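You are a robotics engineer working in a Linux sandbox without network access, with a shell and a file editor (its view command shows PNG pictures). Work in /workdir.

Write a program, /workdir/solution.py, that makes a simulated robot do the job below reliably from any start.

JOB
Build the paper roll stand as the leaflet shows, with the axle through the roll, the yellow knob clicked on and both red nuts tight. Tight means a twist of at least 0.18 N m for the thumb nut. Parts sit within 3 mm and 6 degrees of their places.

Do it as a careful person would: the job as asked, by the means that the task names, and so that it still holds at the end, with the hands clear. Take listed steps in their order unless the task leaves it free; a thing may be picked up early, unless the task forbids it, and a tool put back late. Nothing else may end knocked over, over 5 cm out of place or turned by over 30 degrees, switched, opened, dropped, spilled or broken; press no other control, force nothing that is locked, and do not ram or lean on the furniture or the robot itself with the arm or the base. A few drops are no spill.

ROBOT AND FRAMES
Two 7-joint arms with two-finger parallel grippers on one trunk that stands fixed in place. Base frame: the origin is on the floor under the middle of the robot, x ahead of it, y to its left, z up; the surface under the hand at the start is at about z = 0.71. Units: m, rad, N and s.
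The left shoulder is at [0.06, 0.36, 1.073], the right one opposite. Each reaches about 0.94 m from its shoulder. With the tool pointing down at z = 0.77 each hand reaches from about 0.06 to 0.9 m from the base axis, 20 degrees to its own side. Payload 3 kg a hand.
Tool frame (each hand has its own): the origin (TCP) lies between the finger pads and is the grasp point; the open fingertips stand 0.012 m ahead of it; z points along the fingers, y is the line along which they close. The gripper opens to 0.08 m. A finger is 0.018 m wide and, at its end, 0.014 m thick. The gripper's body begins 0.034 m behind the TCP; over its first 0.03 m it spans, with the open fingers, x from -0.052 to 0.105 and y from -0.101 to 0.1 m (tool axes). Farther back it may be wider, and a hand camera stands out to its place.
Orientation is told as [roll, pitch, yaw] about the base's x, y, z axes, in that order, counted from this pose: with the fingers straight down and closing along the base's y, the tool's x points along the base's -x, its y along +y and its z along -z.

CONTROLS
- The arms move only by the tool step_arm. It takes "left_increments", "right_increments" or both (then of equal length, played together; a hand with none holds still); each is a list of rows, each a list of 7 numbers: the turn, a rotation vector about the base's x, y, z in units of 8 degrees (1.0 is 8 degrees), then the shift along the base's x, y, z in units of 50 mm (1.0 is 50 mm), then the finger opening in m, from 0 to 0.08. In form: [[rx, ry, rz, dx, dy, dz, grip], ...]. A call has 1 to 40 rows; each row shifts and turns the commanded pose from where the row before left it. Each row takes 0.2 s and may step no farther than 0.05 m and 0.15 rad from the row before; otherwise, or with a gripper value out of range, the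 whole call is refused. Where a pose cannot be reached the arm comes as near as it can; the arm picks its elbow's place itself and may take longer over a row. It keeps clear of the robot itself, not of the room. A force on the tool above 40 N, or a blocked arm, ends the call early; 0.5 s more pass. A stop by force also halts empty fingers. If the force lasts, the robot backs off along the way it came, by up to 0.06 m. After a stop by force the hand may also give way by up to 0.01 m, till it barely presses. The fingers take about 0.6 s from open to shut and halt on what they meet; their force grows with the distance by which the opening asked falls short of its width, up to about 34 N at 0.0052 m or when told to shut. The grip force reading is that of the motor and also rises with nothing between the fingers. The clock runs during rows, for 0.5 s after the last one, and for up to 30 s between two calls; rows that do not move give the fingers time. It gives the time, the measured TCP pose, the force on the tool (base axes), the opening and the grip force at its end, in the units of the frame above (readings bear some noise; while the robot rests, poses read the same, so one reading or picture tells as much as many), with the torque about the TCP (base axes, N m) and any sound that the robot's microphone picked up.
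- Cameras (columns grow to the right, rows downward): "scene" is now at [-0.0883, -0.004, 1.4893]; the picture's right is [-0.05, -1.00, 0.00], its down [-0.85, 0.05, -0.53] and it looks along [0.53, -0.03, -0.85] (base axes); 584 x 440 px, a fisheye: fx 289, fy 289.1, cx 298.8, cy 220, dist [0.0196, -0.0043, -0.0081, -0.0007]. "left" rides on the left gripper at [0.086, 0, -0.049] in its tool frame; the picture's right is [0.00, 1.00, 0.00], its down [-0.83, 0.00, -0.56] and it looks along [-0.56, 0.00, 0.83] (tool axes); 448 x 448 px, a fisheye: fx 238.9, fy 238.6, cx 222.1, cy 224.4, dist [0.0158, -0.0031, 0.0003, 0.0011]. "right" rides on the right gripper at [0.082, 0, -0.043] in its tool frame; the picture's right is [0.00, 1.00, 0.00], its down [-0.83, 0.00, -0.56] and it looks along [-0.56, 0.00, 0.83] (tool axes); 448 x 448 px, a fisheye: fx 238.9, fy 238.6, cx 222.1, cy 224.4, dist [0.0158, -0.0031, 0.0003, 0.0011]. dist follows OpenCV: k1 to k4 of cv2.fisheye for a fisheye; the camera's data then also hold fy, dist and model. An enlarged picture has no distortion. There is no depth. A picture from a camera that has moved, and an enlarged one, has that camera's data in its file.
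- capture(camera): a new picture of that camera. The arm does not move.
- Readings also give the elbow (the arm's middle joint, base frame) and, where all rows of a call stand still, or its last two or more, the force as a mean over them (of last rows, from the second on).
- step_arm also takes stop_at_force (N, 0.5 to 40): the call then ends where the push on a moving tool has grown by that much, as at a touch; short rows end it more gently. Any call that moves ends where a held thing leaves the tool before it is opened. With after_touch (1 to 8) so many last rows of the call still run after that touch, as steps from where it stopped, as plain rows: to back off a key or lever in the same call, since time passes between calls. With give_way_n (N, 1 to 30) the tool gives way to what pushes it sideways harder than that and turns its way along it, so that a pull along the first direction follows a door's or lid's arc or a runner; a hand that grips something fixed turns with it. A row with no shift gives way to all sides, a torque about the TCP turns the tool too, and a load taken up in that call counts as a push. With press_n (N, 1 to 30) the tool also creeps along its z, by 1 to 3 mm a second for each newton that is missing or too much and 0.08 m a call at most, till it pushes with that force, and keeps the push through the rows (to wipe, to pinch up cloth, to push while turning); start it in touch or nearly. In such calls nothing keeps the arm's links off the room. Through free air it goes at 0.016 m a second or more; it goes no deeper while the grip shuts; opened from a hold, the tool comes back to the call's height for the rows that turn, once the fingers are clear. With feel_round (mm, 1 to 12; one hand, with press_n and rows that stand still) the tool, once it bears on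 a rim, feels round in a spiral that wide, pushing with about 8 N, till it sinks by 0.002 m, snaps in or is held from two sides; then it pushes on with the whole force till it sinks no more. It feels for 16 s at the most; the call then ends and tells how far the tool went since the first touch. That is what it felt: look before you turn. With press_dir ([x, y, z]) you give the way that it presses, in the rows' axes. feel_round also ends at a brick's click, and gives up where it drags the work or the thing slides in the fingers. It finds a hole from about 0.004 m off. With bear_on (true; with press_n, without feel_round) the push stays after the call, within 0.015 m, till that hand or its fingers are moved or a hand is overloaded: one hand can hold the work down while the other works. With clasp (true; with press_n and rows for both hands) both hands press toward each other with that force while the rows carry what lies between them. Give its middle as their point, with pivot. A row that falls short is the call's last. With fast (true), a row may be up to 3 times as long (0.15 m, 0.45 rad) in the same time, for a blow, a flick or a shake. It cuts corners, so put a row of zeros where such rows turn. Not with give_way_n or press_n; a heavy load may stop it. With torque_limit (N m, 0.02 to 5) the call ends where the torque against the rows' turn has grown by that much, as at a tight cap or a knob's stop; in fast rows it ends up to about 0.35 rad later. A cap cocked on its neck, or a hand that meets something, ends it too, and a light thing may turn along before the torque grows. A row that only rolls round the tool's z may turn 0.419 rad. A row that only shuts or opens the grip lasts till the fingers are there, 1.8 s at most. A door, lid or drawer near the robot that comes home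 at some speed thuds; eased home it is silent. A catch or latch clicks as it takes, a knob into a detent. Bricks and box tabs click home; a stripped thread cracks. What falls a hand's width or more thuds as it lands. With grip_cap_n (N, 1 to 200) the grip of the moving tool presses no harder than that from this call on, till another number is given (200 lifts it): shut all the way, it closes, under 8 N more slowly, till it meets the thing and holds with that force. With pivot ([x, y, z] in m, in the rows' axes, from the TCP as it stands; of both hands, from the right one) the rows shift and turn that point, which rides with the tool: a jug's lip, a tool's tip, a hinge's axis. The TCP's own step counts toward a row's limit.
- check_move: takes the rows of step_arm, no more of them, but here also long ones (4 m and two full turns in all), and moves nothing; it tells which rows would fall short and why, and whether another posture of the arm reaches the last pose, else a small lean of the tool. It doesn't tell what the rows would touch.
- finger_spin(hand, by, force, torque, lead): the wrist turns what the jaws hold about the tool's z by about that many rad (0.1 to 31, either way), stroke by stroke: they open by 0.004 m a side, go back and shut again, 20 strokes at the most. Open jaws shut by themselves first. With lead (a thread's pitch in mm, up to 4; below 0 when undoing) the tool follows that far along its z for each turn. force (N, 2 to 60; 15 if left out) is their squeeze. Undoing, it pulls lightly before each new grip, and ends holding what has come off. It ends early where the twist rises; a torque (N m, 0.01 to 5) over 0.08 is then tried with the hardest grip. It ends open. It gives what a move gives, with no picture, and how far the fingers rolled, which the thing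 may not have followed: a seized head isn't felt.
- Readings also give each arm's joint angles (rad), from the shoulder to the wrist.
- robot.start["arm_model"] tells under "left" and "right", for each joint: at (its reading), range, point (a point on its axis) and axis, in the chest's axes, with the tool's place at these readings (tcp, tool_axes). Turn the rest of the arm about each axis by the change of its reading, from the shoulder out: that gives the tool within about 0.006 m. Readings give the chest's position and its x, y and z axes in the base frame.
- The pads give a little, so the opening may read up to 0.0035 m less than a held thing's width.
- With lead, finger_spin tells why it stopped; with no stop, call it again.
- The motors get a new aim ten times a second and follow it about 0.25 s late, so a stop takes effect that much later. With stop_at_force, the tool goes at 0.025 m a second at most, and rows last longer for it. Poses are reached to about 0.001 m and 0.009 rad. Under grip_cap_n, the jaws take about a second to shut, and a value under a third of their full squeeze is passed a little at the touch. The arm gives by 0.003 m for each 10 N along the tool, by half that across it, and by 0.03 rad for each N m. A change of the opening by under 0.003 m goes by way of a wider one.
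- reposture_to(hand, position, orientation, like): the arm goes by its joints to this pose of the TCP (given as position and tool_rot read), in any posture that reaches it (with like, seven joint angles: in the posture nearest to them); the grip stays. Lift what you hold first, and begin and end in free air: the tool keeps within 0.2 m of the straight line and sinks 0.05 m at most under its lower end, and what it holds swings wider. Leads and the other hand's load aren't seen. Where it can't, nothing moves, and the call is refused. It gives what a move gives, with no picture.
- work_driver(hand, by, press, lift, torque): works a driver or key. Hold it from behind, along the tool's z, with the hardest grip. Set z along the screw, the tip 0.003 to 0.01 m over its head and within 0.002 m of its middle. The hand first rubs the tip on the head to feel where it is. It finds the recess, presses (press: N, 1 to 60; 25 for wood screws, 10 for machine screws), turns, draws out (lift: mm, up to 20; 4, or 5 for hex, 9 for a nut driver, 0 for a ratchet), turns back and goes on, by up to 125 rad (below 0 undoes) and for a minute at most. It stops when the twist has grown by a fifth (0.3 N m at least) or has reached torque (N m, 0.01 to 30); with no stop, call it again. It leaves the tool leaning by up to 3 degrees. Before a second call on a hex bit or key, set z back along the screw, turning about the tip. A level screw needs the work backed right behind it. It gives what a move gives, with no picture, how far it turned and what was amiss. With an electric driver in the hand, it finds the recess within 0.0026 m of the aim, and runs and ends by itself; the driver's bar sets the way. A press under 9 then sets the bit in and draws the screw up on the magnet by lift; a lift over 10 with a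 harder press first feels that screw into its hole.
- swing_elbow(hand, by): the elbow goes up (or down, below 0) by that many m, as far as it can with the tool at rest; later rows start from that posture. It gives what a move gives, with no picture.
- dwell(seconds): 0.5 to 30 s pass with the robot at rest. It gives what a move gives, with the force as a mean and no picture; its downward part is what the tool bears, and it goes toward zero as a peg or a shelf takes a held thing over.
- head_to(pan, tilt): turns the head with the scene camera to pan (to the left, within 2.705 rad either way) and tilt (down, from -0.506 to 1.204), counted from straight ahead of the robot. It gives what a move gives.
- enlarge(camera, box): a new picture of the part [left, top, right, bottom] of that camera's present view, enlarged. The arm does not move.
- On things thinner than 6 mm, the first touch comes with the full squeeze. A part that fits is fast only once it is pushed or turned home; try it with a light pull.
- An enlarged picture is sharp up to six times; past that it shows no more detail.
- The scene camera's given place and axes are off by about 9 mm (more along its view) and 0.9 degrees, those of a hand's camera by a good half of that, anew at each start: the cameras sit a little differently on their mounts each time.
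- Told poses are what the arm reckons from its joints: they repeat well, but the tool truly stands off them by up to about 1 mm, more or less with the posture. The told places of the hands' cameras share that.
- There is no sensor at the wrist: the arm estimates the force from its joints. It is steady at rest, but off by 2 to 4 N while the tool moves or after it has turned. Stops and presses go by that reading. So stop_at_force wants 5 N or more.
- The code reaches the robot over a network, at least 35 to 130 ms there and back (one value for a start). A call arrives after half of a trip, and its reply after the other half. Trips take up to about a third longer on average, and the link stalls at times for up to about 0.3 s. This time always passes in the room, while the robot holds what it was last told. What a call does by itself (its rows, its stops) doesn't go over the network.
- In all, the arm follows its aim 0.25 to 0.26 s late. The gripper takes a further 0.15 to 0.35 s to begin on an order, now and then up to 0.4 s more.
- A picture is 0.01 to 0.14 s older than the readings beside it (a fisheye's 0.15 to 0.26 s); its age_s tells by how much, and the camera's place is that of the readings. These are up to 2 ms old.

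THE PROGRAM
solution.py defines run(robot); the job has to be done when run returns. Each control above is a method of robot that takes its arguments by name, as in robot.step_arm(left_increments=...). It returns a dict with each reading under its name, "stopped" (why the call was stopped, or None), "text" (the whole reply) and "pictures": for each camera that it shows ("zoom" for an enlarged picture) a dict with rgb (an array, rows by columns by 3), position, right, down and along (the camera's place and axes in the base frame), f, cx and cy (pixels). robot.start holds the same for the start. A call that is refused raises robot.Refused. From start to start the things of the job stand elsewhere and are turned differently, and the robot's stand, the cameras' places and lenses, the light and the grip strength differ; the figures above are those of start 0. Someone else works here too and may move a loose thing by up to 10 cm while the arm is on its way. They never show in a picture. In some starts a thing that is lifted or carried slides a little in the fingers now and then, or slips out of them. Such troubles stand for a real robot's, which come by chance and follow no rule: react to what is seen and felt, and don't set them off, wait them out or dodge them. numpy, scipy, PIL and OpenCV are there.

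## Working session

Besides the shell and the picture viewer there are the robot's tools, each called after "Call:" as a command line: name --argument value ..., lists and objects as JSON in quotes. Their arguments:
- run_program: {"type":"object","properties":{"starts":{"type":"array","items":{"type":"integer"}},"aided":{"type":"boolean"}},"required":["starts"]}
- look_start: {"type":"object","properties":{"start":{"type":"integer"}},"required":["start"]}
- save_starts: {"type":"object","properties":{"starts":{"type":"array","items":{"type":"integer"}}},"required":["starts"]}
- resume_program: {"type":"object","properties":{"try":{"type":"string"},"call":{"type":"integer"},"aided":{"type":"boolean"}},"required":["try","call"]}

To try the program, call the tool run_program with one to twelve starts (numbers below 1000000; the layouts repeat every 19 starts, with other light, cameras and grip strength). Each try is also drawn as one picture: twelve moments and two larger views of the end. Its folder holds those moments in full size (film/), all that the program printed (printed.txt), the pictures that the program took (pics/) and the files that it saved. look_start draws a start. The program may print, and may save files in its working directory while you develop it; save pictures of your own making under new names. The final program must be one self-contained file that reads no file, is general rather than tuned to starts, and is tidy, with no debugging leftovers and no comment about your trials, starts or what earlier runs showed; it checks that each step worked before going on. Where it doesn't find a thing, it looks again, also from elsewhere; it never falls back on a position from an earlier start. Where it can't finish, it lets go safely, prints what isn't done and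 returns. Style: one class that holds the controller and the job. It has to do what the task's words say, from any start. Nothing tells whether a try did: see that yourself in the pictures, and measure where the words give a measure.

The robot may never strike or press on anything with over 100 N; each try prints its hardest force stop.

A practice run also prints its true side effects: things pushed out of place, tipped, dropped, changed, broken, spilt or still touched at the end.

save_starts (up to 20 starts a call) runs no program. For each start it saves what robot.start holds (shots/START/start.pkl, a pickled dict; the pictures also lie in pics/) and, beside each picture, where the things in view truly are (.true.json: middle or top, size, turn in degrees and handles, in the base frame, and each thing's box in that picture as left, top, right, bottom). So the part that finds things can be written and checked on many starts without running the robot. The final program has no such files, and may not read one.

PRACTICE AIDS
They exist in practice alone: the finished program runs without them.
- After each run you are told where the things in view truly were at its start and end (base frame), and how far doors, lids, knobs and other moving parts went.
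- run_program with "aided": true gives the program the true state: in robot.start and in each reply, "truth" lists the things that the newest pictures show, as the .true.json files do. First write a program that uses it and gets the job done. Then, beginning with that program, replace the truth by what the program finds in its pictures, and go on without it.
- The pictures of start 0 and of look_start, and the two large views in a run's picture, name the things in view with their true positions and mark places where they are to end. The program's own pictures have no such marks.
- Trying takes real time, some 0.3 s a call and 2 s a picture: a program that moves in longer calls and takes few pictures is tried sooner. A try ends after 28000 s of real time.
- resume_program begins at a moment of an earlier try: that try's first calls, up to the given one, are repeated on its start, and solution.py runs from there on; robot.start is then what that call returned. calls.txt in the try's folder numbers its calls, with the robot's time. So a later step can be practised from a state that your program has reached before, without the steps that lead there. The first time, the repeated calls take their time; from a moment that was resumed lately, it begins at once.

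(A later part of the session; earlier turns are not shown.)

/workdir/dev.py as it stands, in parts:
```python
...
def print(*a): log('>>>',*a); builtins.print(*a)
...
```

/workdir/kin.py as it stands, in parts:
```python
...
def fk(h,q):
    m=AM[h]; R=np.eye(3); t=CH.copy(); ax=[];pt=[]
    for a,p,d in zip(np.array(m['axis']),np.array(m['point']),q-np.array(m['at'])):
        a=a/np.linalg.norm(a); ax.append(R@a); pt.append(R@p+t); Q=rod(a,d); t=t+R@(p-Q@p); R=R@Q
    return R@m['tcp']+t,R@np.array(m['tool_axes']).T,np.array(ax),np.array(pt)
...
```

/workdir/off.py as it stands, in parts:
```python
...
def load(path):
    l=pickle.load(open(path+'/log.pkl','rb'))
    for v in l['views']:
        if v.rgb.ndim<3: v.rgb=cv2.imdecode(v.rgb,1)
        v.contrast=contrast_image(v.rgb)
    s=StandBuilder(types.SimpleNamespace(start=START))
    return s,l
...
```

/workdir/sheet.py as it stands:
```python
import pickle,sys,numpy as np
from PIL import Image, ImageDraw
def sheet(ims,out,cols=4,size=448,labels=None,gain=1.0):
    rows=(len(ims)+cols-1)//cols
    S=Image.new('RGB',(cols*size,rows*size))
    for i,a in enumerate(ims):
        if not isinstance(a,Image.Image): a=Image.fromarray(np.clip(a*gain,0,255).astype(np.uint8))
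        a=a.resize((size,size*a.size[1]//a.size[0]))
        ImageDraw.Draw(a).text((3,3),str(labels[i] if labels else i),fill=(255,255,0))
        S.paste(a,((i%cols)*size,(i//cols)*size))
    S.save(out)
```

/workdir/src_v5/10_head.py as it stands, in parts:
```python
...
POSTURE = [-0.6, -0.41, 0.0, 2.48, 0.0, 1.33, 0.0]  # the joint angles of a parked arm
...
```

Call:
run_program --starts '[22,24,27,28,31,32,33,35,19,25,20,23]'

```text
start 22: the program ran to its end; ended at 1183 s after 598 calls; force stops 0; side effects: none; picture: runs/036_start22/film.png
truly, at the start (base frame, m): roll stand board middle [0.41, 0.107, 0.731], turned 75.0 degrees; forked side piece middle [0.465, -0.163, 0.72], turned -110.0 degrees; forked side piece middle [0.482, -0.251, 0.72], turned -110.0 degrees; wooden axle middle [0.36, 0.489, 0.729], turned 178.0 degrees; drawing paper roll middle [0.428, 0.487, 0.742], turned 178.0 degrees; pen ledge middle [0.579, 0.229, 0.725], turned 85.0 degrees; paper clamp bar middle [0.31, 0.491, 0.726], turned -92.0 degrees; thumb nut middle [0.361, -0.295, 0.722], turned -97.0 degrees; thumb nut middle [0.276, -0.119, 0.718], turned 146.0 degrees; axle knob middle [0.254, -0.191, 0.72], turned 25.0 degrees; large black parts tray middle [0.434, 0.487, 0.719], turned -92.0 degrees; small black parts tray middle [0.436, -0.212, 0.715], turned -82.0 degrees; pine green marker cap middle [0.737, -0.191, 0.826], turned -74.0 degrees; roll stand leaflet middle [0.737, 0.495, 0.843], turned -89.0 degrees; salmon marker cap middle [0.749, -0.18, 0.829], turned -101.0 degrees; emerald green marker cap middle [0.683, -0.047, 0.716], turned -77.0 degrees
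truly, at the end (base frame, m): roll stand board middle [0.414, 0.088, 0.731], turned -100.0 degrees; forked side piece middle [0.47, 0.194, 0.769], turned 80.0 degrees; forked side piece middle [0.429, -0.032, 0.769], turned -100.0 degrees; wooden axle middle [0.449, 0.082, 0.775], turned 170.0 degrees; drawing paper roll middle [0.449, 0.08, 0.771], turned -143.0 degrees; pen ledge middle [0.449, 0.082, 0.82], turned 80.0 degrees; paper clamp bar middle [0.363, 0.097, 0.735], turned -100.0 degrees; thumb nut middle [0.341, -0.026, 0.748], turned -157.0 degrees; thumb nut middle [0.385, 0.22, 0.748], turned 104.0 degrees; axle knob middle [0.425, -0.054, 0.775], turned -10.0 degrees; large black parts tray middle [0.434, 0.487, 0.719], turned -92.0 degrees
Trouble: the knob is not where it was.
Trouble: the ledge does not go down over the prongs.
The stand is built.

start 24: the program ran to its end; ended at 1200 s after 647 calls; force stops 0; side effects: none; picture: runs/036_start24/film.png
truly, at the start (base frame, m): roll stand board middle [0.496, -0.076, 0.731], turned -88.0 degrees; forked side piece middle [0.496, -0.32, 0.72], turned 15.0 degrees; forked side piece middle [0.524, -0.406, 0.72], turned 15.0 degrees; wooden axle middle [0.413, 0.28, 0.729], turned 177.0 degrees; drawing paper roll middle [0.481, 0.277, 0.742], turned 177.0 degrees; pen ledge middle [0.594, 0.293, 0.729], turned 73.0 degrees; paper clamp bar middle [0.363, 0.283, 0.726], turned -93.0 degrees; thumb nut middle [0.371, -0.519, 0.718], turned -127.0 degrees; thumb nut middle [0.351, -0.183, 0.718], turned 144.0 degrees; axle knob middle [0.427, -0.543, 0.72], turned 4.0 degrees; large black parts tray middle [0.487, 0.277, 0.719], turned -93.0 degrees; small black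 parts tray middle [0.473, -0.373, 0.715], turned -75.0 degrees; pine green marker cap middle [0.787, -0.39, 0.826], turned -74.0 degrees; salmon marker cap middle [0.799, -0.38, 0.829], turned -101.0 degrees; roll stand leaflet middle [0.786, 0.32, 0.843], turned -90.0 degrees; lilac marker cap middle [0.785, -0.431, 0.82], turned 26.0 degrees
truly, at the end (base frame, m): roll stand board middle [0.494, -0.069, 0.731], turned -91.0 degrees; forked side piece middle [0.531, 0.045, 0.769], turned 89.0 degrees; forked side piece middle [0.529, -0.185, 0.769], turned 90.0 degrees; wooden axle middle [0.53, -0.068, 0.775], turned 180.0 degrees; drawing paper roll middle [0.53, -0.07, 0.771], turned -51.0 degrees; pen ledge middle [0.529, -0.07, 0.82], turned 89.0 degrees; paper clamp bar middle [0.442, -0.068, 0.735], turned -91.0 degrees; thumb nut middle [0.444, 0.056, 0.748], turned -140.0 degrees; thumb nut middle [0.441, -0.194, 0.748], turned 166.0 degrees; axle knob middle [0.529, -0.206, 0.775], turned 0.0 degrees; small black parts tray middle [0.473, -0.373, 0.715], turned -75.0 degrees
Trouble: the roll is not where it was.
Trouble: a part slipped out of the fingers.
Trouble: the nut2 is not where it was.
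The stand is built.

start 27: the program ran to its end; ended at 968 s after 514 calls; force stops 0; side effects: none; picture: runs/036_start27/film.png
truly, at the start (base frame, m): roll stand board middle [0.503, -0.035, 0.731], turned -127.0 degrees; forked side piece middle [0.514, -0.292, 0.72], turned -1.0 degrees; forked side piece middle [0.517, -0.382, 0.72], turned -1.0 degrees; wooden axle middle [0.444, 0.327, 0.729], turned -176.0 degrees; drawing paper roll middle [0.513, 0.333, 0.742], turned -176.0 degrees; pen ledge middle [0.59, 0.344, 0.729], turned -85.0 degrees; paper clamp bar middle [0.395, 0.324, 0.726], turned -86.0 degrees; thumb nut middle [0.306, -0.358, 0.718], turned 81.0 degrees; thumb nut middle [0.335, -0.266, 0.718], turned 82.0 degrees; axle knob middle [0.308, -0.417, 0.72], turned -124.0 degrees; large black parts tray middle [0.519, 0.333, 0.719], turned -86.0 degrees; small black parts tray middle [0.477, -0.336, 0.715], turned -91.0 degrees; roll stand leaflet middle [0.827, 0.353, 0.843], turned -89.0 degrees; emerald green marker cap middle [0.733, -0.197, 0.716], turned -77.0 degrees; pine green marker cap middle [0.787, -0.341, 0.826], turned -74.0 degrees; rose pink marker cap middle [0.747, -0.189, 0.716], turned -79.0 degrees
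truly, at the end (base frame, m): roll stand board middle [0.496, -0.026, 0.731], turned -95.0 degrees; forked side piece middle [0.523, -0.144, 0.769], turned 86.0 degrees; forked side piece middle [0.541, 0.085, 0.769], turned 86.0 degrees; wooden axle middle [0.532, -0.026, 0.775], turned 176.0 degrees; drawing paper roll middle [0.532, -0.03, 0.771], turned 70.0 degrees; pen ledge middle [0.531, -0.029, 0.82], turned -94.0 degrees; paper clamp bar middle [0.444, -0.023, 0.735], turned -95.0 degrees; thumb nut middle [0.454, 0.102, 0.748], turned 1.0 degrees; thumb nut middle [0.434, -0.147, 0.748], turned 96.0 degrees; axle knob middle [0.522, -0.164, 0.775], turned 176.0 degrees; small black parts tray middle [0.477, -0.336, 0.715], turned -91.0 degrees; large black parts tray middle [0.519, 0.333, 0.719], turned -86.0 degrees
The stand is built.

start 28: the program ran to its end; ended at 1466 s after 804 calls; force stops 0; side effects: none; picture: runs/036_start28/film.png
truly, at the start (base frame, m): roll stand board middle [0.521, 0.015, 0.731], turned -172.0 degrees; forked side piece middle [0.48, -0.332, 0.72], turned -75.0 degrees; forked side piece middle [0.482, -0.422, 0.72], turned -75.0 degrees; wooden axle middle [0.435, 0.353, 0.729], turned 174.0 degrees; drawing paper roll middle [0.503, 0.347, 0.742], turned 174.0 degrees; pen ledge middle [0.638, 0.295, 0.729], turned -101.0 degrees; paper clamp bar middle [0.385, 0.358, 0.726], turned -96.0 degrees; thumb nut middle [0.377, -0.191, 0.718], turned -51.0 degrees; thumb nut middle [0.475, -0.161, 0.718], turned -145.0 degrees; axle knob middle [0.451, -0.221, 0.72], turned 47.0 degrees; pine green marker cap middle [0.787, -0.34, 0.826], turned -74.0 degrees; small black parts tray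 middle [0.443, -0.376, 0.715], turned -91.0 degrees; salmon marker cap middle [0.799, -0.33, 0.829], turned -101.0 degrees; large black parts tray middle [0.509, 0.346, 0.719], turned -96.0 degrees; emerald green marker cap middle [0.733, -0.197, 0.716], turned -77.0 degrees; yellow marker cap middle [0.812, -0.322, 0.825], turned -96.0 degrees
truly, at the end (base frame, m): roll stand board middle [0.498, -0.01, 0.731], turned -98.0 degrees; forked side piece middle [0.549, 0.099, 0.769], turned 82.0 degrees; forked side piece middle [0.518, -0.128, 0.769], turned 82.0 degrees; wooden axle middle [0.534, -0.011, 0.775], turned 172.0 degrees; drawing paper roll middle [0.533, -0.016, 0.771], turned 69.0 degrees; pen ledge middle [0.533, -0.014, 0.82], turned -98.0 degrees; paper clamp bar middle [0.446, -0.001, 0.735], turned -98.0 degrees; thumb nut middle [0.429, -0.126, 0.748], turned -64.0 degrees; thumb nut middle [0.464, 0.122, 0.748], turned 177.0 degrees; axle knob middle [0.515, -0.147, 0.775], turned -8.0 degrees; small black parts tray middle [0.443, -0.376, 0.715], turned -91.0 degrees; large black parts tray middle [0.508, 0.347, 0.719], turned -95.0 degrees
Trouble: a part slipped out of the fingers.
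Trouble: the board is not where it was.
Trouble: the nut1 does not get tight.
The stand is built.

start 31: the program ran to its end; ended at 1151 s after 616 calls; force stops 0; side effects: none; picture: runs/036_start31/film.png
truly, at the start (base frame, m): roll stand board middle [0.574, 0.022, 0.731], turned -98.0 degrees; forked side piece middle [0.656, -0.223, 0.72], turned 27.0 degrees; forked side piece middle [0.658, -0.313, 0.72], turned 27.0 degrees; wooden axle middle [0.581, 0.379, 0.729], turned -174.0 degrees; drawing paper roll middle [0.649, 0.387, 0.742], turned -174.0 degrees; pen ledge middle [0.774, 0.302, 0.729], turned -103.0 degrees; paper clamp bar middle [0.532, 0.374, 0.726], turned -84.0 degrees; thumb nut middle [0.486, -0.412, 0.718], turned -87.0 degrees; thumb nut middle [0.6, -0.452, 0.718], turned -153.0 degrees; axle knob middle [0.57, -0.327, 0.724], turned -149.0 degrees; small black parts tray middle [0.619, -0.267, 0.715], turned -91.0 degrees; large black parts tray middle [0.655, 0.388, 0.719], turned -84.0 degrees
truly, at the end (base frame, m): roll stand board middle [0.574, 0.024, 0.731], turned -100.0 degrees; forked side piece middle [0.629, 0.131, 0.769], turned 80.0 degrees; forked side piece middle [0.588, -0.095, 0.769], turned 80.0 degrees; wooden axle middle [0.609, 0.02, 0.775], turned 170.0 degrees; drawing paper roll middle [0.609, 0.016, 0.771], turned 40.0 degrees; pen ledge middle [0.608, 0.018, 0.82], turned -100.0 degrees; paper clamp bar middle [0.523, 0.033, 0.735], turned -100.0 degrees; thumb nut middle [0.5, -0.09, 0.748], turned -95.0 degrees; thumb nut middle [0.545, 0.156, 0.748], turned 147.0 degrees; axle knob middle [0.585, -0.116, 0.775], turned -10.0 degrees
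Trouble: a part slipped out of the fingers.
Trouble: the fingers did not close on the bar as they should.
Trouble: the fingers did not close on the bar as they should.
Trouble: the fingers did not close on the bar as they should.
The stand is built.

start 32: the program ran to its end; ended at 1055 s after 546 calls; force stops 0; side effects: none; picture: runs/036_start32/film.png
truly, at the start (base frame, m): roll stand board middle [0.455, -0.045, 0.731], turned -168.0 degrees; forked side piece middle [0.409, -0.3, 0.72], turned 1.0 degrees; forked side piece middle [0.414, -0.39, 0.72], turned 1.0 degrees; wooden axle middle [0.395, 0.311, 0.729], turned -175.0 degrees; drawing paper roll middle [0.463, 0.318, 0.742], turned -175.0 degrees; pen ledge middle [0.553, 0.326, 0.729], turned -85.0 degrees; paper clamp bar middle [0.345, 0.307, 0.726], turned -85.0 degrees; thumb nut middle [0.415, -0.183, 0.718], turned -163.0 degrees; thumb nut middle [0.256, -0.181, 0.718], turned -120.0 degrees; axle knob middle [0.327, -0.197, 0.72], turned 49.0 degrees; pine green marker cap middle [0.737, -0.34, 0.826], turned -74.0 degrees; salmon marker cap middle [0.749, -0.33, 0.829], turned -101.0 degrees; yellow marker cap middle [0.762, -0.322, 0.825], turned -96.0 degrees; lilac marker cap middle [0.735, -0.381, 0.82], turned 26.0 degrees; turquoise marker cap middle [0.777, -0.323, 0.825], turned -79.0 degrees; mint green marker cap middle [0.749, -0.373, 0.823], turned 41.0 degrees
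truly, at the end (base frame, m): roll stand board middle [0.457, -0.037, 0.731], turned -94.0 degrees; forked side piece middle [0.501, 0.075, 0.769], turned 86.0 degrees; forked side piece middle [0.484, -0.154, 0.769], turned 86.0 degrees; wooden axle middle [0.493, -0.036, 0.775], turned 176.0 degrees; drawing paper roll middle [0.492, -0.039, 0.771], turned 176.0 degrees; pen ledge middle [0.492, -0.04, 0.82], turned -94.0 degrees; paper clamp bar middle [0.404, -0.034, 0.735], turned -94.0 degrees; thumb nut middle [0.396, -0.158, 0.748], turned -147.0 degrees; thumb nut middle [0.414, 0.091, 0.748], turned -166.0 degrees; axle knob middle [0.483, -0.174, 0.775], turned -4.0 degrees; small black parts tray middle [0.373, -0.346, 0.715], turned -89.0 degrees; large black parts tray middle [0.471, 0.318, 0.719], turned -85.0 degrees
The stand is built.

start 33: the program ran to its end; ended at 410 s after 266 calls; force stops 0; side effects: none; picture: runs/036_start33/film.png
truly, at the start (base frame, m): roll stand board middle [0.489, 0.114, 0.731], turned -88.0 degrees; forked side piece middle [0.501, -0.155, 0.72], turned 0.0 degrees; forked side piece middle [0.505, -0.245, 0.72], turned 0.0 degrees; wooden axle middle [0.397, 0.454, 0.729], turned -179.0 degrees; drawing paper roll middle [0.466, 0.455, 0.742], turned -179.0 degrees; pen ledge middle [0.557, 0.456, 0.729], turned -89.0 degrees; paper clamp bar middle [0.348, 0.454, 0.726], turned -89.0 degrees; thumb nut middle [0.318, 0.202, 0.718], turned -113.0 degrees; thumb nut middle [0.515, -0.349, 0.718], turned -110.0 degrees; axle knob middle [0.363, -0.042, 0.72], turned 74.0 degrees; pine green marker cap middle [0.787, -0.191, 0.826], turned -74.0 degrees; salmon marker cap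 middle [0.799, -0.18, 0.829], turned -101.0 degrees; lilac marker cap middle [0.785, -0.231, 0.82], turned 26.0 degrees; mint green marker cap middle [0.799, -0.223, 0.823], turned 41.0 degrees; yellow marker cap middle [0.812, -0.172, 0.825], turned -96.0 degrees; turquoise marker cap middle [0.827, -0.174, 0.825], turned -79.0 degrees
truly, at the end (base frame, m): roll stand board middle [0.489, 0.114, 0.731], turned -88.0 degrees; forked side piece middle [0.528, 0.0, 0.769], turned 92.0 degrees; forked side piece middle [0.521, 0.23, 0.769], turned 92.0 degrees; wooden axle middle [0.525, 0.121, 0.775], turned -178.0 degrees; drawing paper roll middle [0.525, 0.115, 0.771], turned -178.0 degrees; pen ledge middle [0.558, 0.456, 0.729], turned -89.0 degrees; paper clamp bar middle [0.349, 0.454, 0.726], turned -89.0 degrees; thumb nut middle [0.318, 0.202, 0.718], turned -113.0 degrees; thumb nut middle [0.515, -0.349, 0.718], turned -110.0 degrees; axle knob middle [0.416, -0.2, 0.724], turned 73.0 degrees; large black parts tray middle [0.473, 0.455, 0.719], turned -89.0 degrees
Trouble: it found no way there; nothing moved.
Trouble: it found no way there; nothing moved.
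Trouble: it found no way there; nothing moved.
Trouble: it found no way there; nothing moved.
Trouble: it found no way there; nothing moved.
Trouble: it found no way there; nothing moved.
Trouble: it found no way there; nothing moved.
Not done: the knob, centring the roll, the ledge, the bar, the right nut, the left nut.

start 35: the program ran to its end; ended at 1065 s after 560 calls; force stops 0; side effects: none; picture: runs/036_start35/film.png
truly, at the start (base frame, m): roll stand board middle [0.582, -0.009, 0.731], turned -8.0 degrees; forked side piece middle [0.579, -0.296, 0.72], turned 0.0 degrees; forked side piece middle [0.579, -0.386, 0.72], turned -1.0 degrees; wooden axle middle [0.469, 0.328, 0.729], turned -167.0 degrees; drawing paper roll middle [0.536, 0.344, 0.742], turned -167.0 degrees; pen ledge middle [0.628, 0.391, 0.729], turned -71.0 degrees; paper clamp bar middle [0.42, 0.318, 0.726], turned -77.0 degrees; thumb nut middle [0.415, -0.314, 0.718], turned -35.0 degrees; thumb nut middle [0.453, -0.157, 0.718], turned 86.0 degrees; axle knob middle [0.524, -0.167, 0.72], turned -6.0 degrees; large black parts tray middle [0.541, 0.345, 0.719], turned -77.0 degrees; pine green marker cap middle [0.837, -0.34, 0.826], turned -74.0 degrees; small black parts tray middle [0.541, -0.339, 0.715], turned -92.0 degrees; salmon marker cap middle [0.849, -0.33, 0.829], turned -101.0 degrees; yellow marker cap middle [0.862, -0.322, 0.825], turned -96.0 degrees; emerald green marker cap middle [0.783, -0.197, 0.716], turned -77.0 degrees
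truly, at the end (base frame, m): roll stand board middle [0.562, -0.024, 0.731], turned -88.0 degrees; forked side piece middle [0.603, -0.138, 0.769], turned 92.0 degrees; forked side piece middle [0.593, 0.092, 0.769], turned 92.0 degrees; wooden axle middle [0.598, -0.018, 0.775], turned -178.0 degrees; drawing paper roll middle [0.598, -0.022, 0.771], turned 77.0 degrees; pen ledge middle [0.597, -0.023, 0.82], turned -88.0 degrees; paper clamp bar middle [0.51, -0.027, 0.735], turned -88.0 degrees; thumb nut middle [0.515, -0.151, 0.748], turned -11.0 degrees; thumb nut middle [0.505, 0.098, 0.748], turned 60.0 degrees; axle knob middle [0.603, -0.156, 0.775], turned 2.0 degrees; large black parts tray middle [0.543, 0.346, 0.719], turned -78.0 degrees
Trouble: the knob is not where it was.
The stand is built.

start 19: the program ran to its end; ended at 648 s after 439 calls; force stops 0; side effects: none; picture: runs/036_start19/film.png
truly, at the start (base frame, m): roll stand board middle [0.476, -0.011, 0.731], turned -7.0 degrees; forked side piece middle [0.452, -0.285, 0.72], turned -62.0 degrees; forked side piece middle [0.441, -0.374, 0.72], turned -62.0 degrees; wooden axle middle [0.359, 0.354, 0.729], turned 179.0 degrees; drawing paper roll middle [0.427, 0.353, 0.742], turned 179.0 degrees; pen ledge middle [0.556, 0.392, 0.729], turned 95.0 degrees; paper clamp bar middle [0.309, 0.355, 0.726], turned -91.0 degrees; thumb nut middle [0.34, -0.158, 0.718], turned 0.0 degrees; thumb nut middle [0.489, -0.213, 0.718], turned -143.0 degrees; axle knob middle [0.421, -0.204, 0.72], turned 9.0 degrees; pine green marker cap middle [0.737, -0.29, 0.826], turned -74.0 degrees; lilac marker cap middle [0.735, -0.331, 0.82], turned 26.0 degrees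; salmon marker cap middle [0.749, -0.28, 0.829], turned -101.0 degrees; mint green marker cap middle [0.749, -0.323, 0.823], turned 41.0 degrees; yellow marker cap middle [0.762, -0.272, 0.825], turned -96.0 degrees; turquoise marker cap middle [0.777, -0.273, 0.825], turned -79.0 degrees
truly, at the end (base frame, m): roll stand board middle [0.485, -0.01, 0.731], turned -73.0 degrees; forked side piece middle [0.552, -0.11, 0.769], turned 107.0 degrees; forked side piece middle [0.486, 0.11, 0.769], turned 107.0 degrees; wooden axle middle [0.518, 0.003, 0.775], turned -163.0 degrees; drawing paper roll middle [0.518, 0.002, 0.771], turned -81.0 degrees; pen ledge middle [0.52, 0.0, 0.82], turned 107.0 degrees; paper clamp bar middle [0.308, 0.354, 0.726], turned -91.0 degrees; thumb nut middle [0.34, -0.158, 0.718], turned 0.0 degrees; thumb nut middle [0.489, -0.213, 0.718], turned -143.0 degrees; axle knob middle [0.558, -0.129, 0.775], turned -163.0 degrees; large black parts tray middle [0.431, 0.354, 0.719], turned -91.0 degrees; small black parts tray middle [0.409, -0.323, 0.715], turned -99.0 degrees
Trouble: the left hand did not arrive (it fell short).
Trouble: the left hand did not arrive (it fell short).
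Trouble: the left hand did not arrive (it fell short).
Trouble: the left hand did not arrive (it fell short).
Trouble: the left hand did not arrive (it fell short).
Trouble: the left hand did not arrive (it fell short).
Trouble: the left hand did not arrive (it fell short).
Not done: the bar, the right nut, the left nut.

start 25: the program ran to its end; ended at 520 s after 323 calls; force stops 0; side effects: none; picture: runs/036_start25/film.png
truly, at the start (base frame, m): roll stand board middle [0.512, 0.027, 0.731], turned -87.0 degrees; forked side piece middle [0.521, -0.205, 0.72], turned 0.0 degrees; forked side piece middle [0.524, -0.295, 0.72], turned 0.0 degrees; wooden axle middle [0.432, 0.437, 0.729], turned 176.0 degrees; drawing paper roll middle [0.5, 0.433, 0.742], turned 176.0 degrees; pen ledge middle [0.609, 0.39, 0.729], turned -97.0 degrees; paper clamp bar middle [0.382, 0.441, 0.726], turned -94.0 degrees; thumb nut middle [0.387, 0.042, 0.718], turned -47.0 degrees; thumb nut middle [0.336, -0.203, 0.718], turned -124.0 degrees; axle knob middle [0.351, -0.062, 0.72], turned -29.0 degrees; large black parts tray middle [0.506, 0.433, 0.719], turned -94.0 degrees; pine green marker cap middle [0.787, -0.24, 0.826], turned -74.0 degrees; salmon marker cap middle [0.799, -0.23, 0.829], turned -101.0 degrees; yellow marker cap middle [0.812, -0.222, 0.825], turned -96.0 degrees; turquoise marker cap middle [0.827, -0.223, 0.825], turned -79.0 degrees; lilac marker cap middle [0.785, -0.281, 0.82], turned 26.0 degrees
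truly, at the end (base frame, m): roll stand board middle [0.512, 0.027, 0.731], turned -87.0 degrees; forked side piece middle [0.554, -0.086, 0.769], turned 93.0 degrees; forked side piece middle [0.541, 0.144, 0.769], turned 93.0 degrees; wooden axle middle [0.548, 0.034, 0.775], turned -177.0 degrees; drawing paper roll middle [0.548, 0.032, 0.771], turned -179.0 degrees; pen ledge middle [0.611, 0.39, 0.729], turned -98.0 degrees; paper clamp bar middle [0.384, 0.441, 0.726], turned -94.0 degrees; thumb nut middle [0.387, 0.042, 0.718], turned -47.0 degrees; thumb nut middle [0.336, -0.203, 0.718], turned -124.0 degrees; axle knob middle [0.535, -0.299, 0.724], turned -26.0 degrees; large black parts tray middle [0.507, 0.433, 0.719], turned -94.0 degrees
Trouble: a part slipped out of the fingers.
Trouble: the fork1 is not where it was.
Trouble: it found no way there; nothing moved.
Trouble: it found no way there; nothing moved.
Trouble: it found no way there; nothing moved.
Trouble: it found no way there; nothing moved.
Trouble: it found no way there; nothing moved.
Trouble: it found no way there; nothing moved.
Trouble: it found no way there; nothing moved.
Not done: the knob, centring the roll, the ledge, the bar, the right nut, the left nut.

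start 20: the program ran to its end; ended at 1054 s after 581 calls; force stops 0; side effects: none; picture: runs/036_start20/film.png
truly, at the start (base frame, m): roll stand board middle [0.577, 0.087, 0.731], turned -88.0 degrees; forked side piece middle [0.579, -0.152, 0.72], turned -2.0 degrees; forked side piece middle [0.581, -0.242, 0.72], turned -2.0 degrees; wooden axle middle [0.457, 0.496, 0.729], turned 172.0 degrees; drawing paper roll middle [0.524, 0.487, 0.742], turned 172.0 degrees; pen ledge middle [0.671, 0.538, 0.729], turned -103.0 degrees; paper clamp bar middle [0.408, 0.504, 0.726], turned -98.0 degrees; thumb nut middle [0.425, 0.128, 0.718], turned 15.0 degrees; thumb nut middle [0.56, -0.351, 0.718], turned 26.0 degrees; axle knob middle [0.375, -0.217, 0.72], turned -32.0 degrees; pine green marker cap middle [0.837, -0.19, 0.826], turned -74.0 degrees; salmon marker cap middle [0.849, -0.18, 0.829], turned -101.0 degrees; lilac marker cap middle [0.835, -0.231, 0.82], turned 26.0 degrees; yellow marker cap middle [0.862, -0.172, 0.825], turned -96.0 degrees; mint green marker cap middle [0.849, -0.223, 0.823], turned 41.0 degrees; turquoise marker cap middle [0.877, -0.173, 0.825], turned -79.0 degrees
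truly, at the end (base frame, m): roll stand board middle [0.57, 0.094, 0.731], turned -90.0 degrees; forked side piece middle [0.605, -0.021, 0.769], turned 90.0 degrees; forked side piece middle [0.606, 0.208, 0.769], turned 90.0 degrees; wooden axle middle [0.606, 0.099, 0.775], turned 180.0 degrees; drawing paper roll middle [0.606, 0.095, 0.771], turned -99.0 degrees; pen ledge middle [0.605, 0.094, 0.82], turned -90.0 degrees; paper clamp bar middle [0.518, 0.094, 0.735], turned -91.0 degrees; thumb nut middle [0.519, 0.219, 0.748], turned -13.0 degrees; thumb nut middle [0.517, -0.031, 0.748], turned 32.0 degrees; axle knob middle [0.605, -0.039, 0.775], turned 180.0 degrees; large black parts tray middle [0.531, 0.486, 0.719], turned -98.0 degrees
Trouble: the nut1 is not where it was.
The stand is built.

start 23: the program ran to its end; ended at 449 s after 275 calls; force stops 0; side effects: none; picture: runs/036_start23/film.png
truly, at the start (base frame, m): roll stand board middle [0.473, -0.011, 0.731], turned 127.0 degrees; forked side piece middle [0.452, -0.255, 0.72], turned 0.0 degrees; forked side piece middle [0.456, -0.345, 0.72], turned 0.0 degrees; wooden axle middle [0.394, 0.39, 0.729], turned -178.0 degrees; drawing paper roll middle [0.462, 0.392, 0.742], turned -178.0 degrees; pen ledge middle [0.553, 0.395, 0.729], turned -88.0 degrees; paper clamp bar middle [0.344, 0.389, 0.726], turned -88.0 degrees; thumb nut middle [0.267, -0.275, 0.718], turned -166.0 degrees; thumb nut middle [0.428, -0.445, 0.718], turned 152.0 degrees; axle knob middle [0.277, -0.146, 0.72], turned -11.0 degrees; pine green marker cap middle [0.737, -0.29, 0.826], turned -74.0 degrees; salmon marker cap middle [0.749, -0.28, 0.829], turned -101.0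 degrees; yellow marker cap middle [0.762, -0.272, 0.825], turned -96.0 degrees; turquoise marker cap middle [0.777, -0.273, 0.825], turned -79.0 degrees; mint green marker cap middle [0.749, -0.323, 0.823], turned 41.0 degrees; lilac marker cap middle [0.735, -0.331, 0.82], turned 26.0 degrees
truly, at the end (base frame, m): roll stand board middle [0.461, 0.017, 0.731], turned -93.0 degrees; forked side piece middle [0.502, 0.13, 0.769], turned 87.0 degrees; forked side piece middle [0.492, -0.099, 0.769], turned -92.0 degrees; wooden axle middle [0.498, 0.021, 0.775], turned 177.0 degrees; drawing paper roll middle [0.498, 0.018, 0.771], turned -179.0 degrees; pen ledge middle [0.554, 0.395, 0.729], turned -88.0 degrees; paper clamp bar middle [0.345, 0.389, 0.726], turned -88.0 degrees; thumb nut middle [0.267, -0.275, 0.718], turned -166.0 degrees; thumb nut middle [0.428, -0.445, 0.718], turned 152.0 degrees; axle knob middle [0.44, -0.274, 0.724], turned -12.0 degrees; large black parts tray middle [0.469, 0.393, 0.719], turned -88.0 degrees; small black parts tray middle [0.415, -0.3, 0.715], turned -90.0 degrees
Trouble: it found no way there; nothing moved.
Trouble: it found no way there; nothing moved.
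Trouble: it found no way there; nothing moved.
Trouble: it found no way there; nothing moved.
Trouble: it found no way there; nothing moved.
Trouble: it found no way there; nothing moved.
Trouble: it found no way there; nothing moved.
Not done: the knob, centring the roll, the ledge, the bar, the right nut, the left nut.
```

```bash
cd /workdir; cp -r src src_v5
for n in 33 25 23; do echo "--- $n"; awk '/begin mount_knob/{f=1} f' runs/036_start$n/log.txt | cut -c1-250 | head -16; done
```

```text
--- 33
== begin mount_knob ()
 #220 t=350 reposture_to {'hand': 'left'} l [ 357.3  563.4 1059.4] F[-0.5  5.2  3.9] T[ 0.   -0.31 -0.15] o71.6[-0.59 -0.4  -0.01  2.48 -0.    1.33  0.  ] 
 meas 68-68 #225 knob 0.78 [2.  1.4 0.2] [-0.1  0.1  0. ]
 meas 69-69 #227 knob 0.79 [0.3 0.7 0.4] [-0.  0.  0.]
 #229 t=363 step_arm {'stop_at_force': 9} r [363.4 -41.2 727.7] F[-0.3 -2.7 -0.3] T[0.44 0.06 0.  ] o39.2 
 #231 check: right hand (row 10: joint 3, 7 at its end (1 is at the shoulder); short by 0.008 m and 0.087 rad; another posture of the arm reaches the last pose)
!! ['mount_knob:1427', 'go:544', 'park:561', 'g:1679', 'call:67', '_answer:53']
>>> Trouble: it found no way there; nothing moved.
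== T1 call 234 t=370
recover {'left': None, 'right': 'knob'} set()
 #235 t=372 dwell {'seconds': 2} 
>>> Trouble: it found no way there; nothing moved.
== T2 call 238 t=374
recover {'left': None, 'right': 'knob'} set()
 #239 t=377 dwell {'seconds': 2} 
>>> Trouble: it found no way there; nothing moved.
--- 25
== begin mount_knob ()
 #276 t=453 reposture_to {'hand': 'left'} l [ 357.6  563.4 1059.8] F[-0.4  0.4  3.2] T[ 0.19 -0.05  0.27] o71.6[-0.59 -0.4  -0.01  2.48 -0.    1.33  0.  ] 
 meas 79-79 #281 knob 0.80 [-0.6 -0.   0.1] [0.  0.1 0. ]
 meas 80-80 #283 knob 0.81 [ 0.5 -0.1  0.1] [-0.  0.  0.]
 #285 t=468 step_arm {'stop_at_force': 9} r [352.5 -60.3 727.5] F[ 1.2 -0.4  0.4] T[0.14 0.3  0.14] o39.2 
 #287 check: right hand (row 11: joint 3, 7 at its end (1 is at the shoulder); short by 0.011 m and 0.087 rad; another posture of the arm reaches the last pose)
!! ['mount_knob:1427', 'go:544', 'park:561', 'g:1679', 'call:67', '_answer:53']
>>> Trouble: it found no way there; nothing moved.
== T3 call 290 t=475
recover {'left': None, 'right': 'knob'} set()
 #291 t=478 dwell {'seconds': 2} 
>>> Trouble: it found no way there; nothing moved.
== T4 call 294 t=480
recover {'left': None, 'right': 'knob'} set()
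 #295 t=482 dwell {'seconds': 2} 
>>> Trouble: it found no way there; nothing moved.
--- 23
== begin mount_knob ()
 meas 77-77 #234 knob 0.79 [-1.3  1.  -0.2] [0. 0. 0.]
 meas 78-78 #236 knob 0.77 [ 0.3 -0.3  0.2] [-0. -0.  0.]
 #238 t=399 step_arm {'stop_at_force': 9} r [ 278.5 -145.4  726.9] F[-1.7  1.3 -2.4] T[-0.15 -0.32 -0.02] o38.8 
 #240 check: right hand (row 10: joint 3, 6 at its end (1 is at the shoulder); short by 0.006 m and 0.087 rad; another posture of the arm reaches the last pose)
!! ['mount_knob:1427', 'go:544', 'park:561', 'g:1679', 'call:67', '_answer:53']
>>> Trouble: it found no way there; nothing moved.
== T1 call 243 t=408
recover {'left': None, 'right': 'knob'} set()
 #244 t=411 dwell {'seconds': 2} 
>>> Trouble: it found no way there; nothing moved.
== T2 call 247 t=412
recover {'left': None, 'right': 'knob'} set()
 #248 t=415 dwell {'seconds': 2} 
>>> Trouble: it found no way there; nothing moved.
== T3 call 251 t=416
```

```bash
cd /workdir && awk '/begin mount_bar/{f=1} f' runs/036_start19/log.txt | cut -c1-260 | head -36
```

```text
== begin mount_bar ()
 meas 103-103 #312 bar 0.86 [-0.4 -0.6 -0.1] [-0.   0.2 -0.1]
 meas 104-104 #314 bar 0.90 [0.3 0.5 0. ] [-0.  0.  0.]
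 #316 t=481 step_arm {'stop_at_force': 9} l [310.6 488.8 738.2] F[ 0.5 -0.2 -0.8] T[ 0.12  0.01 -0.03] o33.3 
 #319 t=486 step_arm {'stop_at_force': 6} l [310.6 488.6 733.4] F[ 0.5  1.3 -0.8] T[-0.24  0.15 -0.07] o23.5 
 meas 105-107 #322 bar 0.90/0.90/0.90 [-0.2  0.   0.2] [-0.4  0.2  0.7]
 meas 108-110 #331 bar 0.89/0.89/0.89 [-0.4 -0.5 -2.2] [-0.4 -0.1 -0.3] | board 0.86/0.86 [0.  0.6 0. ] [-0.1  0.1  0.1]
 #332 t=503 step_arm {} l [395.9 101.8 790.6] F[ 1.5  0.9 -1. ] T[-0.2   0.13 -0.22] o21.8 left hand out of reach, approached as far as the arm can: row 4 (row 4: joint 6 at its end (1 is at the shoulder); short by 0.007 m and 0.0 rad)
 #333 t=504 step_arm {} l [396.  102.  788.9] F[ 0.7  1.1 -0.5] T[-0.24  0.16 -0.14] o21.8 left hand out of reach, approached as far as the arm can: row 1 (row 1: joint 6 at its end (1 is at the shoulder); short by 0.004 m and 0.017 rad)
!! ['mount_bar:1509', 'move:471']
>>> Trouble: the left hand did not arrive (it fell short).
== T1 call 333 t=504
recover {'left': 'bar', 'right': None} set()
 #334 t=506 dwell {'seconds': 2} 
recovered {'left': 'bar', 'right': None}
 meas 111-113 #340 bar 0.90/0.90/0.90 [ 0.1 -0.2 -1.1] [-0.1  0.5 -0. ]
 meas 114-116 #347 bar 0.89/0.89/0.89 [-0.1 -0.   0.8] [-0.2 -0.5  0. ] | board 0.86/0.86 [-0.2 -0.2 -0.2] [ 0.  0. -0.]
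 #348 t=524 step_arm {} l [395.6 101.8 795.5] F[ 0.7  0.  -0.3] T[-0.12 -0.01 -0.02] o21.8 left hand out of reach, approached as far as the arm can: row 4 (row 4: joint 6 at its end (1 is at the shoulder); short by 0.011 m and 0.017 rad)
 #349 t=525 step_arm {} l [395.5 101.9 790.8] F[ 1.1  0.3 -0.8] T[-0.18  0.16  0.03] o21.8 left hand out of reach, approached as far as the arm can: row 1 (row 1: joint 6 at its end (1 is at the shoulder); short by 0.007 m and 0.017 rad)
!! ['mount_bar:1509', 'move:471']
>>> Trouble: the left hand did not arrive (it fell short).
== T2 call 349 t=525
recover {'left': 'bar', 'right': None} set()
 #350 t=527 dwell {'seconds': 2} 
recovered {'left': 'bar', 'right': None}
 meas 117-119 #356 bar 0.90/0.90/0.90 [ 0.1 -0.2 -0.2] [-0.1 -0.1 -0.2]
 meas 120-122 #363 bar 0.88/0.88/0.88 [-0.1  0.1  0. ] [-0.2  0.2  0. ] | board 0.84/0.85 [ 0.1 -0.2  0. ] [-0.  0.  0.]
 #364 t=544 step_arm {} l [395.3 102.5 805. ] F[ 0.5 -0.1 -1.2] T[ 0.03  0.07 -0.02] o21.8 left hand out of reach, approached as far as the arm can: row 3 (row 3: joint 6 at its end (1 is at the shoulder); short by 0.011 m and 0.0 rad)
!! ['mount_bar:1509', 'move:471']
>>> Trouble: the left hand did not arrive (it fell short).
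== T3 call 364 t=544
recover {'left': 'bar', 'right': None} set()
 #365 t=547 dwell {'seconds': 2} 
recovered {'left': 'bar', 'right': None}
 meas 123-125 #371 bar 0.89/0.89/0.89 [-0.1  0.1 -0. ] [-0.  -0.3  0.1]
 meas 126-128 #378 bar 0.88/0.88/0.88 [-0.2 -0.4 -0. ] [-0.1  0.2 -0. ] | board 0.86/0.86 [-0.1 -0.1 -0. ] [0.  0.  0.1]
```

```bash
cd /workdir && python3 - <<'E'
import pickle,numpy as np
np.set_printoptions(precision=2,suppress=True,linewidth=170)
for r,m in (('33','T1'),('25','T3'),('23','T1'),('19','T1'),('19','T2'),('19','T3'),('19','8')):
    d=pickle.load(open(f'runs/036_start{r}/mark_{m}.pkl','rb'))['reading']
    h='left' if r=='19' else 'right'
    print(r,m,d[h+'_position'],np.degrees(d[h+'_tool_rot']),d[h+'_joint angles'],d[h+'_elbow'])
st=pickle.load(open('shots/0/start.pkl','rb'))
for h in ('left','right'): print(h,np.array(st['arm_model'][h]['range']).T); print(np.array(st['arm_model'][h]['point'])); print(np.array(st['arm_model'][h]['axis'])); print(st['arm_model'][h]['tcp'])
E
sed -n 228,236p runs/036_start33/calls.txt | cut -c1-200; grep -h "Q fetched" runs/033_start*/log.txt
```

```text
33 T1 [0.3572, -0.5627, 1.0598] [  0.    15.18 -34.26] [-2.567, 0.81, 2.138, 2.436, -0.546, 1.52, 0.545] [-0.0692, -0.526, 1.323]
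25 T3 [0.3562, -0.5623, 1.0598] [  0.    14.84 -34.61] [-2.581, 0.81, 2.147, 2.445, -0.545, 1.511, 0.548] [-0.071, -0.5242, 1.3229]
23 T1 [0.3573, -0.5636, 1.06] [  0.11  15.01 -34.49] [-2.578, 0.803, 2.142, 2.438, -0.541, 1.51, 0.539] [-0.0688, -0.524, 1.325]
19 T1 [0.396, 0.102, 0.7889] [ -0.8   48.93 105.37] [-0.771, 1.091, 0.951, 2.805, -0.08, -0.572, 1.689] [0.3239, 0.522, 1.177]
19 T2 [0.3955, 0.1019, 0.7908] [ -0.74  49.1  105.42] [-0.827, 1.157, 1.026, 2.808, 0.082, -0.569, 1.518] [0.319, 0.5379, 1.161]
19 T3 [0.3953, 0.1025, 0.805] [ -2.18  48.7  104.62] [-0.836, 1.117, 1.066, 2.834, 0.108, -0.581, 1.534] [0.316, 0.535, 1.1758]
19 8 [0.5118, 0.0247, 0.8942] [ -0.4   -0.11 -73.51] [-0.267, 0.489, 0.922, 2.143, -0.555, 0.771, -0.271] [0.2629, 0.3479, 1.329]
left [[-2.86 -1.73 -2.86  0.1  -2.86 -0.58 -3.65]
 [ 2.86  1.73  2.86  3.04  2.86  3.12  2.08]]
[[0.06 0.36 0.  ]
 [0.06 0.36 0.  ]
 [0.08 0.36 0.32]
 [0.16 0.34 0.31]
 [0.53 0.24 0.2 ]
 [0.53 0.24 0.2 ]
 [0.61 0.22 0.09]]
[[ 0.    0.   -1.  ]
 [ 0.16  0.99  0.  ]
 [-0.07  0.01 -1.  ]
 [ 0.25  0.97 -0.01]
 [-0.85  0.22  0.49]
 [ 0.25  0.97  0.  ]
 [ 0.    0.    1.  ]]
[0.6106, 0.2211, -0.012]
right [[-2.86 -1.73 -2.86  0.1  -2.86 -0.58 -3.65]
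 [ 2.86  1.73  2.86  3.04  2.86  3.12  2.08]]
[[ 0.06 -0.36  0.  ]
 [ 0.06 -0.36  0.  ]
 [ 0.05 -0.36  0.32]
 [ 0.12 -0.33  0.32]
 [ 0.41 -0.2   0.09]
 [ 0.41 -0.2   0.09]
 [ 0.49 -0.16 -0.01]]
[[ 0.    0.    1.  ]
 [-0.3   0.95  0.  ]
 [-0.04 -0.01  1.  ]
 [-0.42  0.91 -0.01]
 [ 0.62  0.28 -0.73]
 [-0.42  0.91 -0.  ]
 [ 0.    0.   -1.  ]]
[0.4928, -0.1585, -0.1137]
228 360.6 s step_arm
229 362.6 s step_arm
230 364.3 s step_arm
231 364.5 s check_move
232 364.6 s check_move
233 369.8 s step_arm
234 372.4 s dwell
235 374.0 s step_arm
236 376.6 s dwell
  Q fetched [ 327.5 -195.9  728.1] [-1.13 -0.87  2.29  2.7   2.2   0.45 -0.84]
  Q fetched [ 415.4 -182.6  726.3] [ 0.31  0.49  0.04  2.62 -0.54  0.04  0.88]
  Q fetched [ 255.4 -180.9  727.6] [-0.98 -0.76  2.25  2.81  1.89  0.6  -0.51]
  Q fetched [ 379.8 -341.6  737.2] [-1.43 -1.18  2.03  2.72  1.83  1.03 -0.98]
  Q fetched [263.2  27.2 727.5] [ 0.67  0.55  0.26  2.47 -0.79  0.18  1.68]
  Q fetched [ 254.7 -191.2  727.3] [-0.83 -0.86  2.34  2.81  2.31  0.45 -0.67]
  Q fetched [ 276.7 -119.8  726.4] [ 0.84  0.46 -0.22  2.74 -1.06 -0.11  1.7 ]
  Q fetched [ 360.1 -295.4  736.4] [ 0.28  0.4  -0.2   2.88 -0.56 -0.15  1.95]
  Q fetched [ 278.  -147.   728.2] [-0.84 -0.91  2.3   2.72  2.13  0.44 -0.5 ]
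  Q fetched [ 367.2 -346.2  736.6] [-1.35 -1.28  2.02  2.76  1.89  1.14 -0.45]
  Q fetched [ 428.  -444.2  727.3] [-0.56  0.49  0.13  2.61 -1.    0.08  0.56]
  Q fetched [ 308.9 -416.4  727.7] [-0.07  0.39 -0.09  2.74  2.88  0.26 -3.02]
  Q fetched [ 306.4 -357.   726.6] [-1.61 -0.8   2.23  2.85  1.95  0.65 -1.23]
  Q fetched [ 335.5 -264.1  726.9] [-1.33 -0.87  2.19  2.76  1.83  0.7  -0.84]
  Q fetched [ 451.6 -221.   728.1] [-0.17  0.57  0.32  2.42 -2.01  0.2   2.07]
  Q fetched [ 377.5 -191.1  727.1] [ 0.41  0.46 -0.05  2.72 -0.61 -0.04  0.98]
  Q fetched [ 475.3 -162.2  726.8] [ 0.19  0.56  0.16  2.43 -0.49  0.18  0.81]
```

```bash
cd /workdir && python3 - <<'E'
import pickle,numpy as np,glob
np.set_printoptions(precision=2,suppress=True,linewidth=170)
for r in sorted(glob.glob('runs/036_*'))+sorted(glob.glob('runs/028_*')):
    try: d=pickle.load(open(f'{r}/mark_9.pkl','rb'))
    except: continue
    B=d['where']['board']; print(r[5:],B[:2,3],round(np.degrees(np.arctan2(B[1,0],B[0,0]))),np.array(d['reading']['left_joint angles']))
E
awk '/begin turn_board/{f=1} /begin mount_fork/{if(f)exit} f' runs/036_start19/log.txt | cut -c1-220
cat > o18.py <<'E'
exec(open('off.py').read())
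import kin
def dev(h,q0,q1):
    P=np.array([kin.fk(h,q0+t*(q1-q0))[0] for t in np.linspace(0,1,41)])
    a,b=P[0],P[-1]; d=b-a; t=np.clip((P-a)@d/max(d@d,1e-9),0,1)
    return round(np.linalg.norm(P-a-t[:,None]*d,axis=1).max(),3), round(min(a[2],b[2])-P[:,2].min(),3), b
P=np.array(POSTURE)
for q in ([-2.567,0.81,2.138,2.436,-0.546,1.52,0.545],[-2.86,.55,2.4,2.47,-.3,1.4,.3],[.57,-.81,-1.0,2.436,-0.546,1.52,0.545]):
    q=np.array(q); print(dev('right',q,P),dev('right',q,np.array([-.6,0,0,2.3,0,1.0,0])),dev('right',q,np.array([-.6,-.2,0,2.6,0,1.0,0])))
E
python3 o18.py
```

```text
036_start20 [0.58 0.09] -88 [-0.79  0.65  0.77  2.38  0.88  0.54  0.67]
036_start22 [0.41 0.08] -97 [-0.62  0.38  0.6   2.68  1.15  0.69  0.3 ]
036_start24 [ 0.5  -0.07] -88 [-0.36  0.6   0.79  2.44  1.59  0.4   0.34]
036_start27 [ 0.5  -0.03] -93 [-0.95  1.    1.04  2.58  0.12  0.11  1.27]
036_start28 [ 0.5  -0.02] -94 [-0.28  0.51  0.49  2.44  1.37  0.69  0.37]
036_start31 [0.57 0.02] -98 [-0.21  0.57  0.34  2.21  1.07  0.77  0.56]
036_start32 [ 0.46 -0.04] -93 [-0.92  0.96  1.12  2.65  0.68  0.04  0.82]
036_start35 [ 0.57 -0.03] -86 [-0.78  0.92  1.04  2.42  0.81  0.12  0.83]
028_start11 [ 0.59 -0.04] -103 [0.06 0.66 0.14 2.01 1.14 0.94 0.57]
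028_start15 [0.62 0.05] -93 [-0.23  0.61  0.29  2.15  1.1   0.8   0.58]
028_start17 [ 0.58 -0.04] -88 [-0.07  0.54  0.35  2.27  1.44  0.67  0.49]
== begin turn_board ()
 meas 21-21 #96 fork1 0.81 [ 0.1 -0.2 -0. ] [-0.   0.2 -0. ]
 meas 22-22 #98 fork1 0.80 [ 0.   0.4 -0.1] [ 0.2 -0.3  0. ]
 #100 t=163 step_arm {'stop_at_force': 9} l [364.7  37.5 806.9] F[-0.7  1.4  0.1] T[-0.07  0.07  0.03] o64.6 
 #102 t=174 step_arm {'stop_at_force': 16} l [457.4 110.9 806.8] F[-1.  -0.7 -0.1] T[ 0.19 -0.03  0.63] o54.1 
 #103 t=177 step_arm {'stop_at_force': 16} l [484.8 105.5 806.9] F[0.7 1.6 1.8] T[-0.3   0.13  0.31] o54.4 
 meas 23-25 #106 board 0.16/0.87/0.88 [ 1.8 31.2  1.1] [-0.7 -0.5 16.3]
== 3 call 106 t=180
(np.float64(0.172), np.float64(0.163), array([ 0.36, -0.56,  1.06])) (np.float64(0.159), np.float64(0.11), array([ 0.45, -0.63,  0.98])) (np.float64(0.12), np.float64(0.093), array([ 0.37, -0.57,  0.95]))
(np.float64(0.149), np.float64(0.143), array([ 0.36, -0.56,  1.06])) (np.float64(0.12), np.float64(0.081), array([ 0.45, -0.63,  0.98])) (np.float64(0.094), np.float64(0.073), array([ 0.37, -0.57,  0.95]))
(np.float64(0.047), np.float64(0.0), array([ 0.36, -0.56,  1.06])) (np.float64(0.056), np.float64(0.0), array([ 0.45, -0.63,  0.98])) (np.float64(0.016), np.float64(0.0), array([ 0.37, -0.57,  0.95]))
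```

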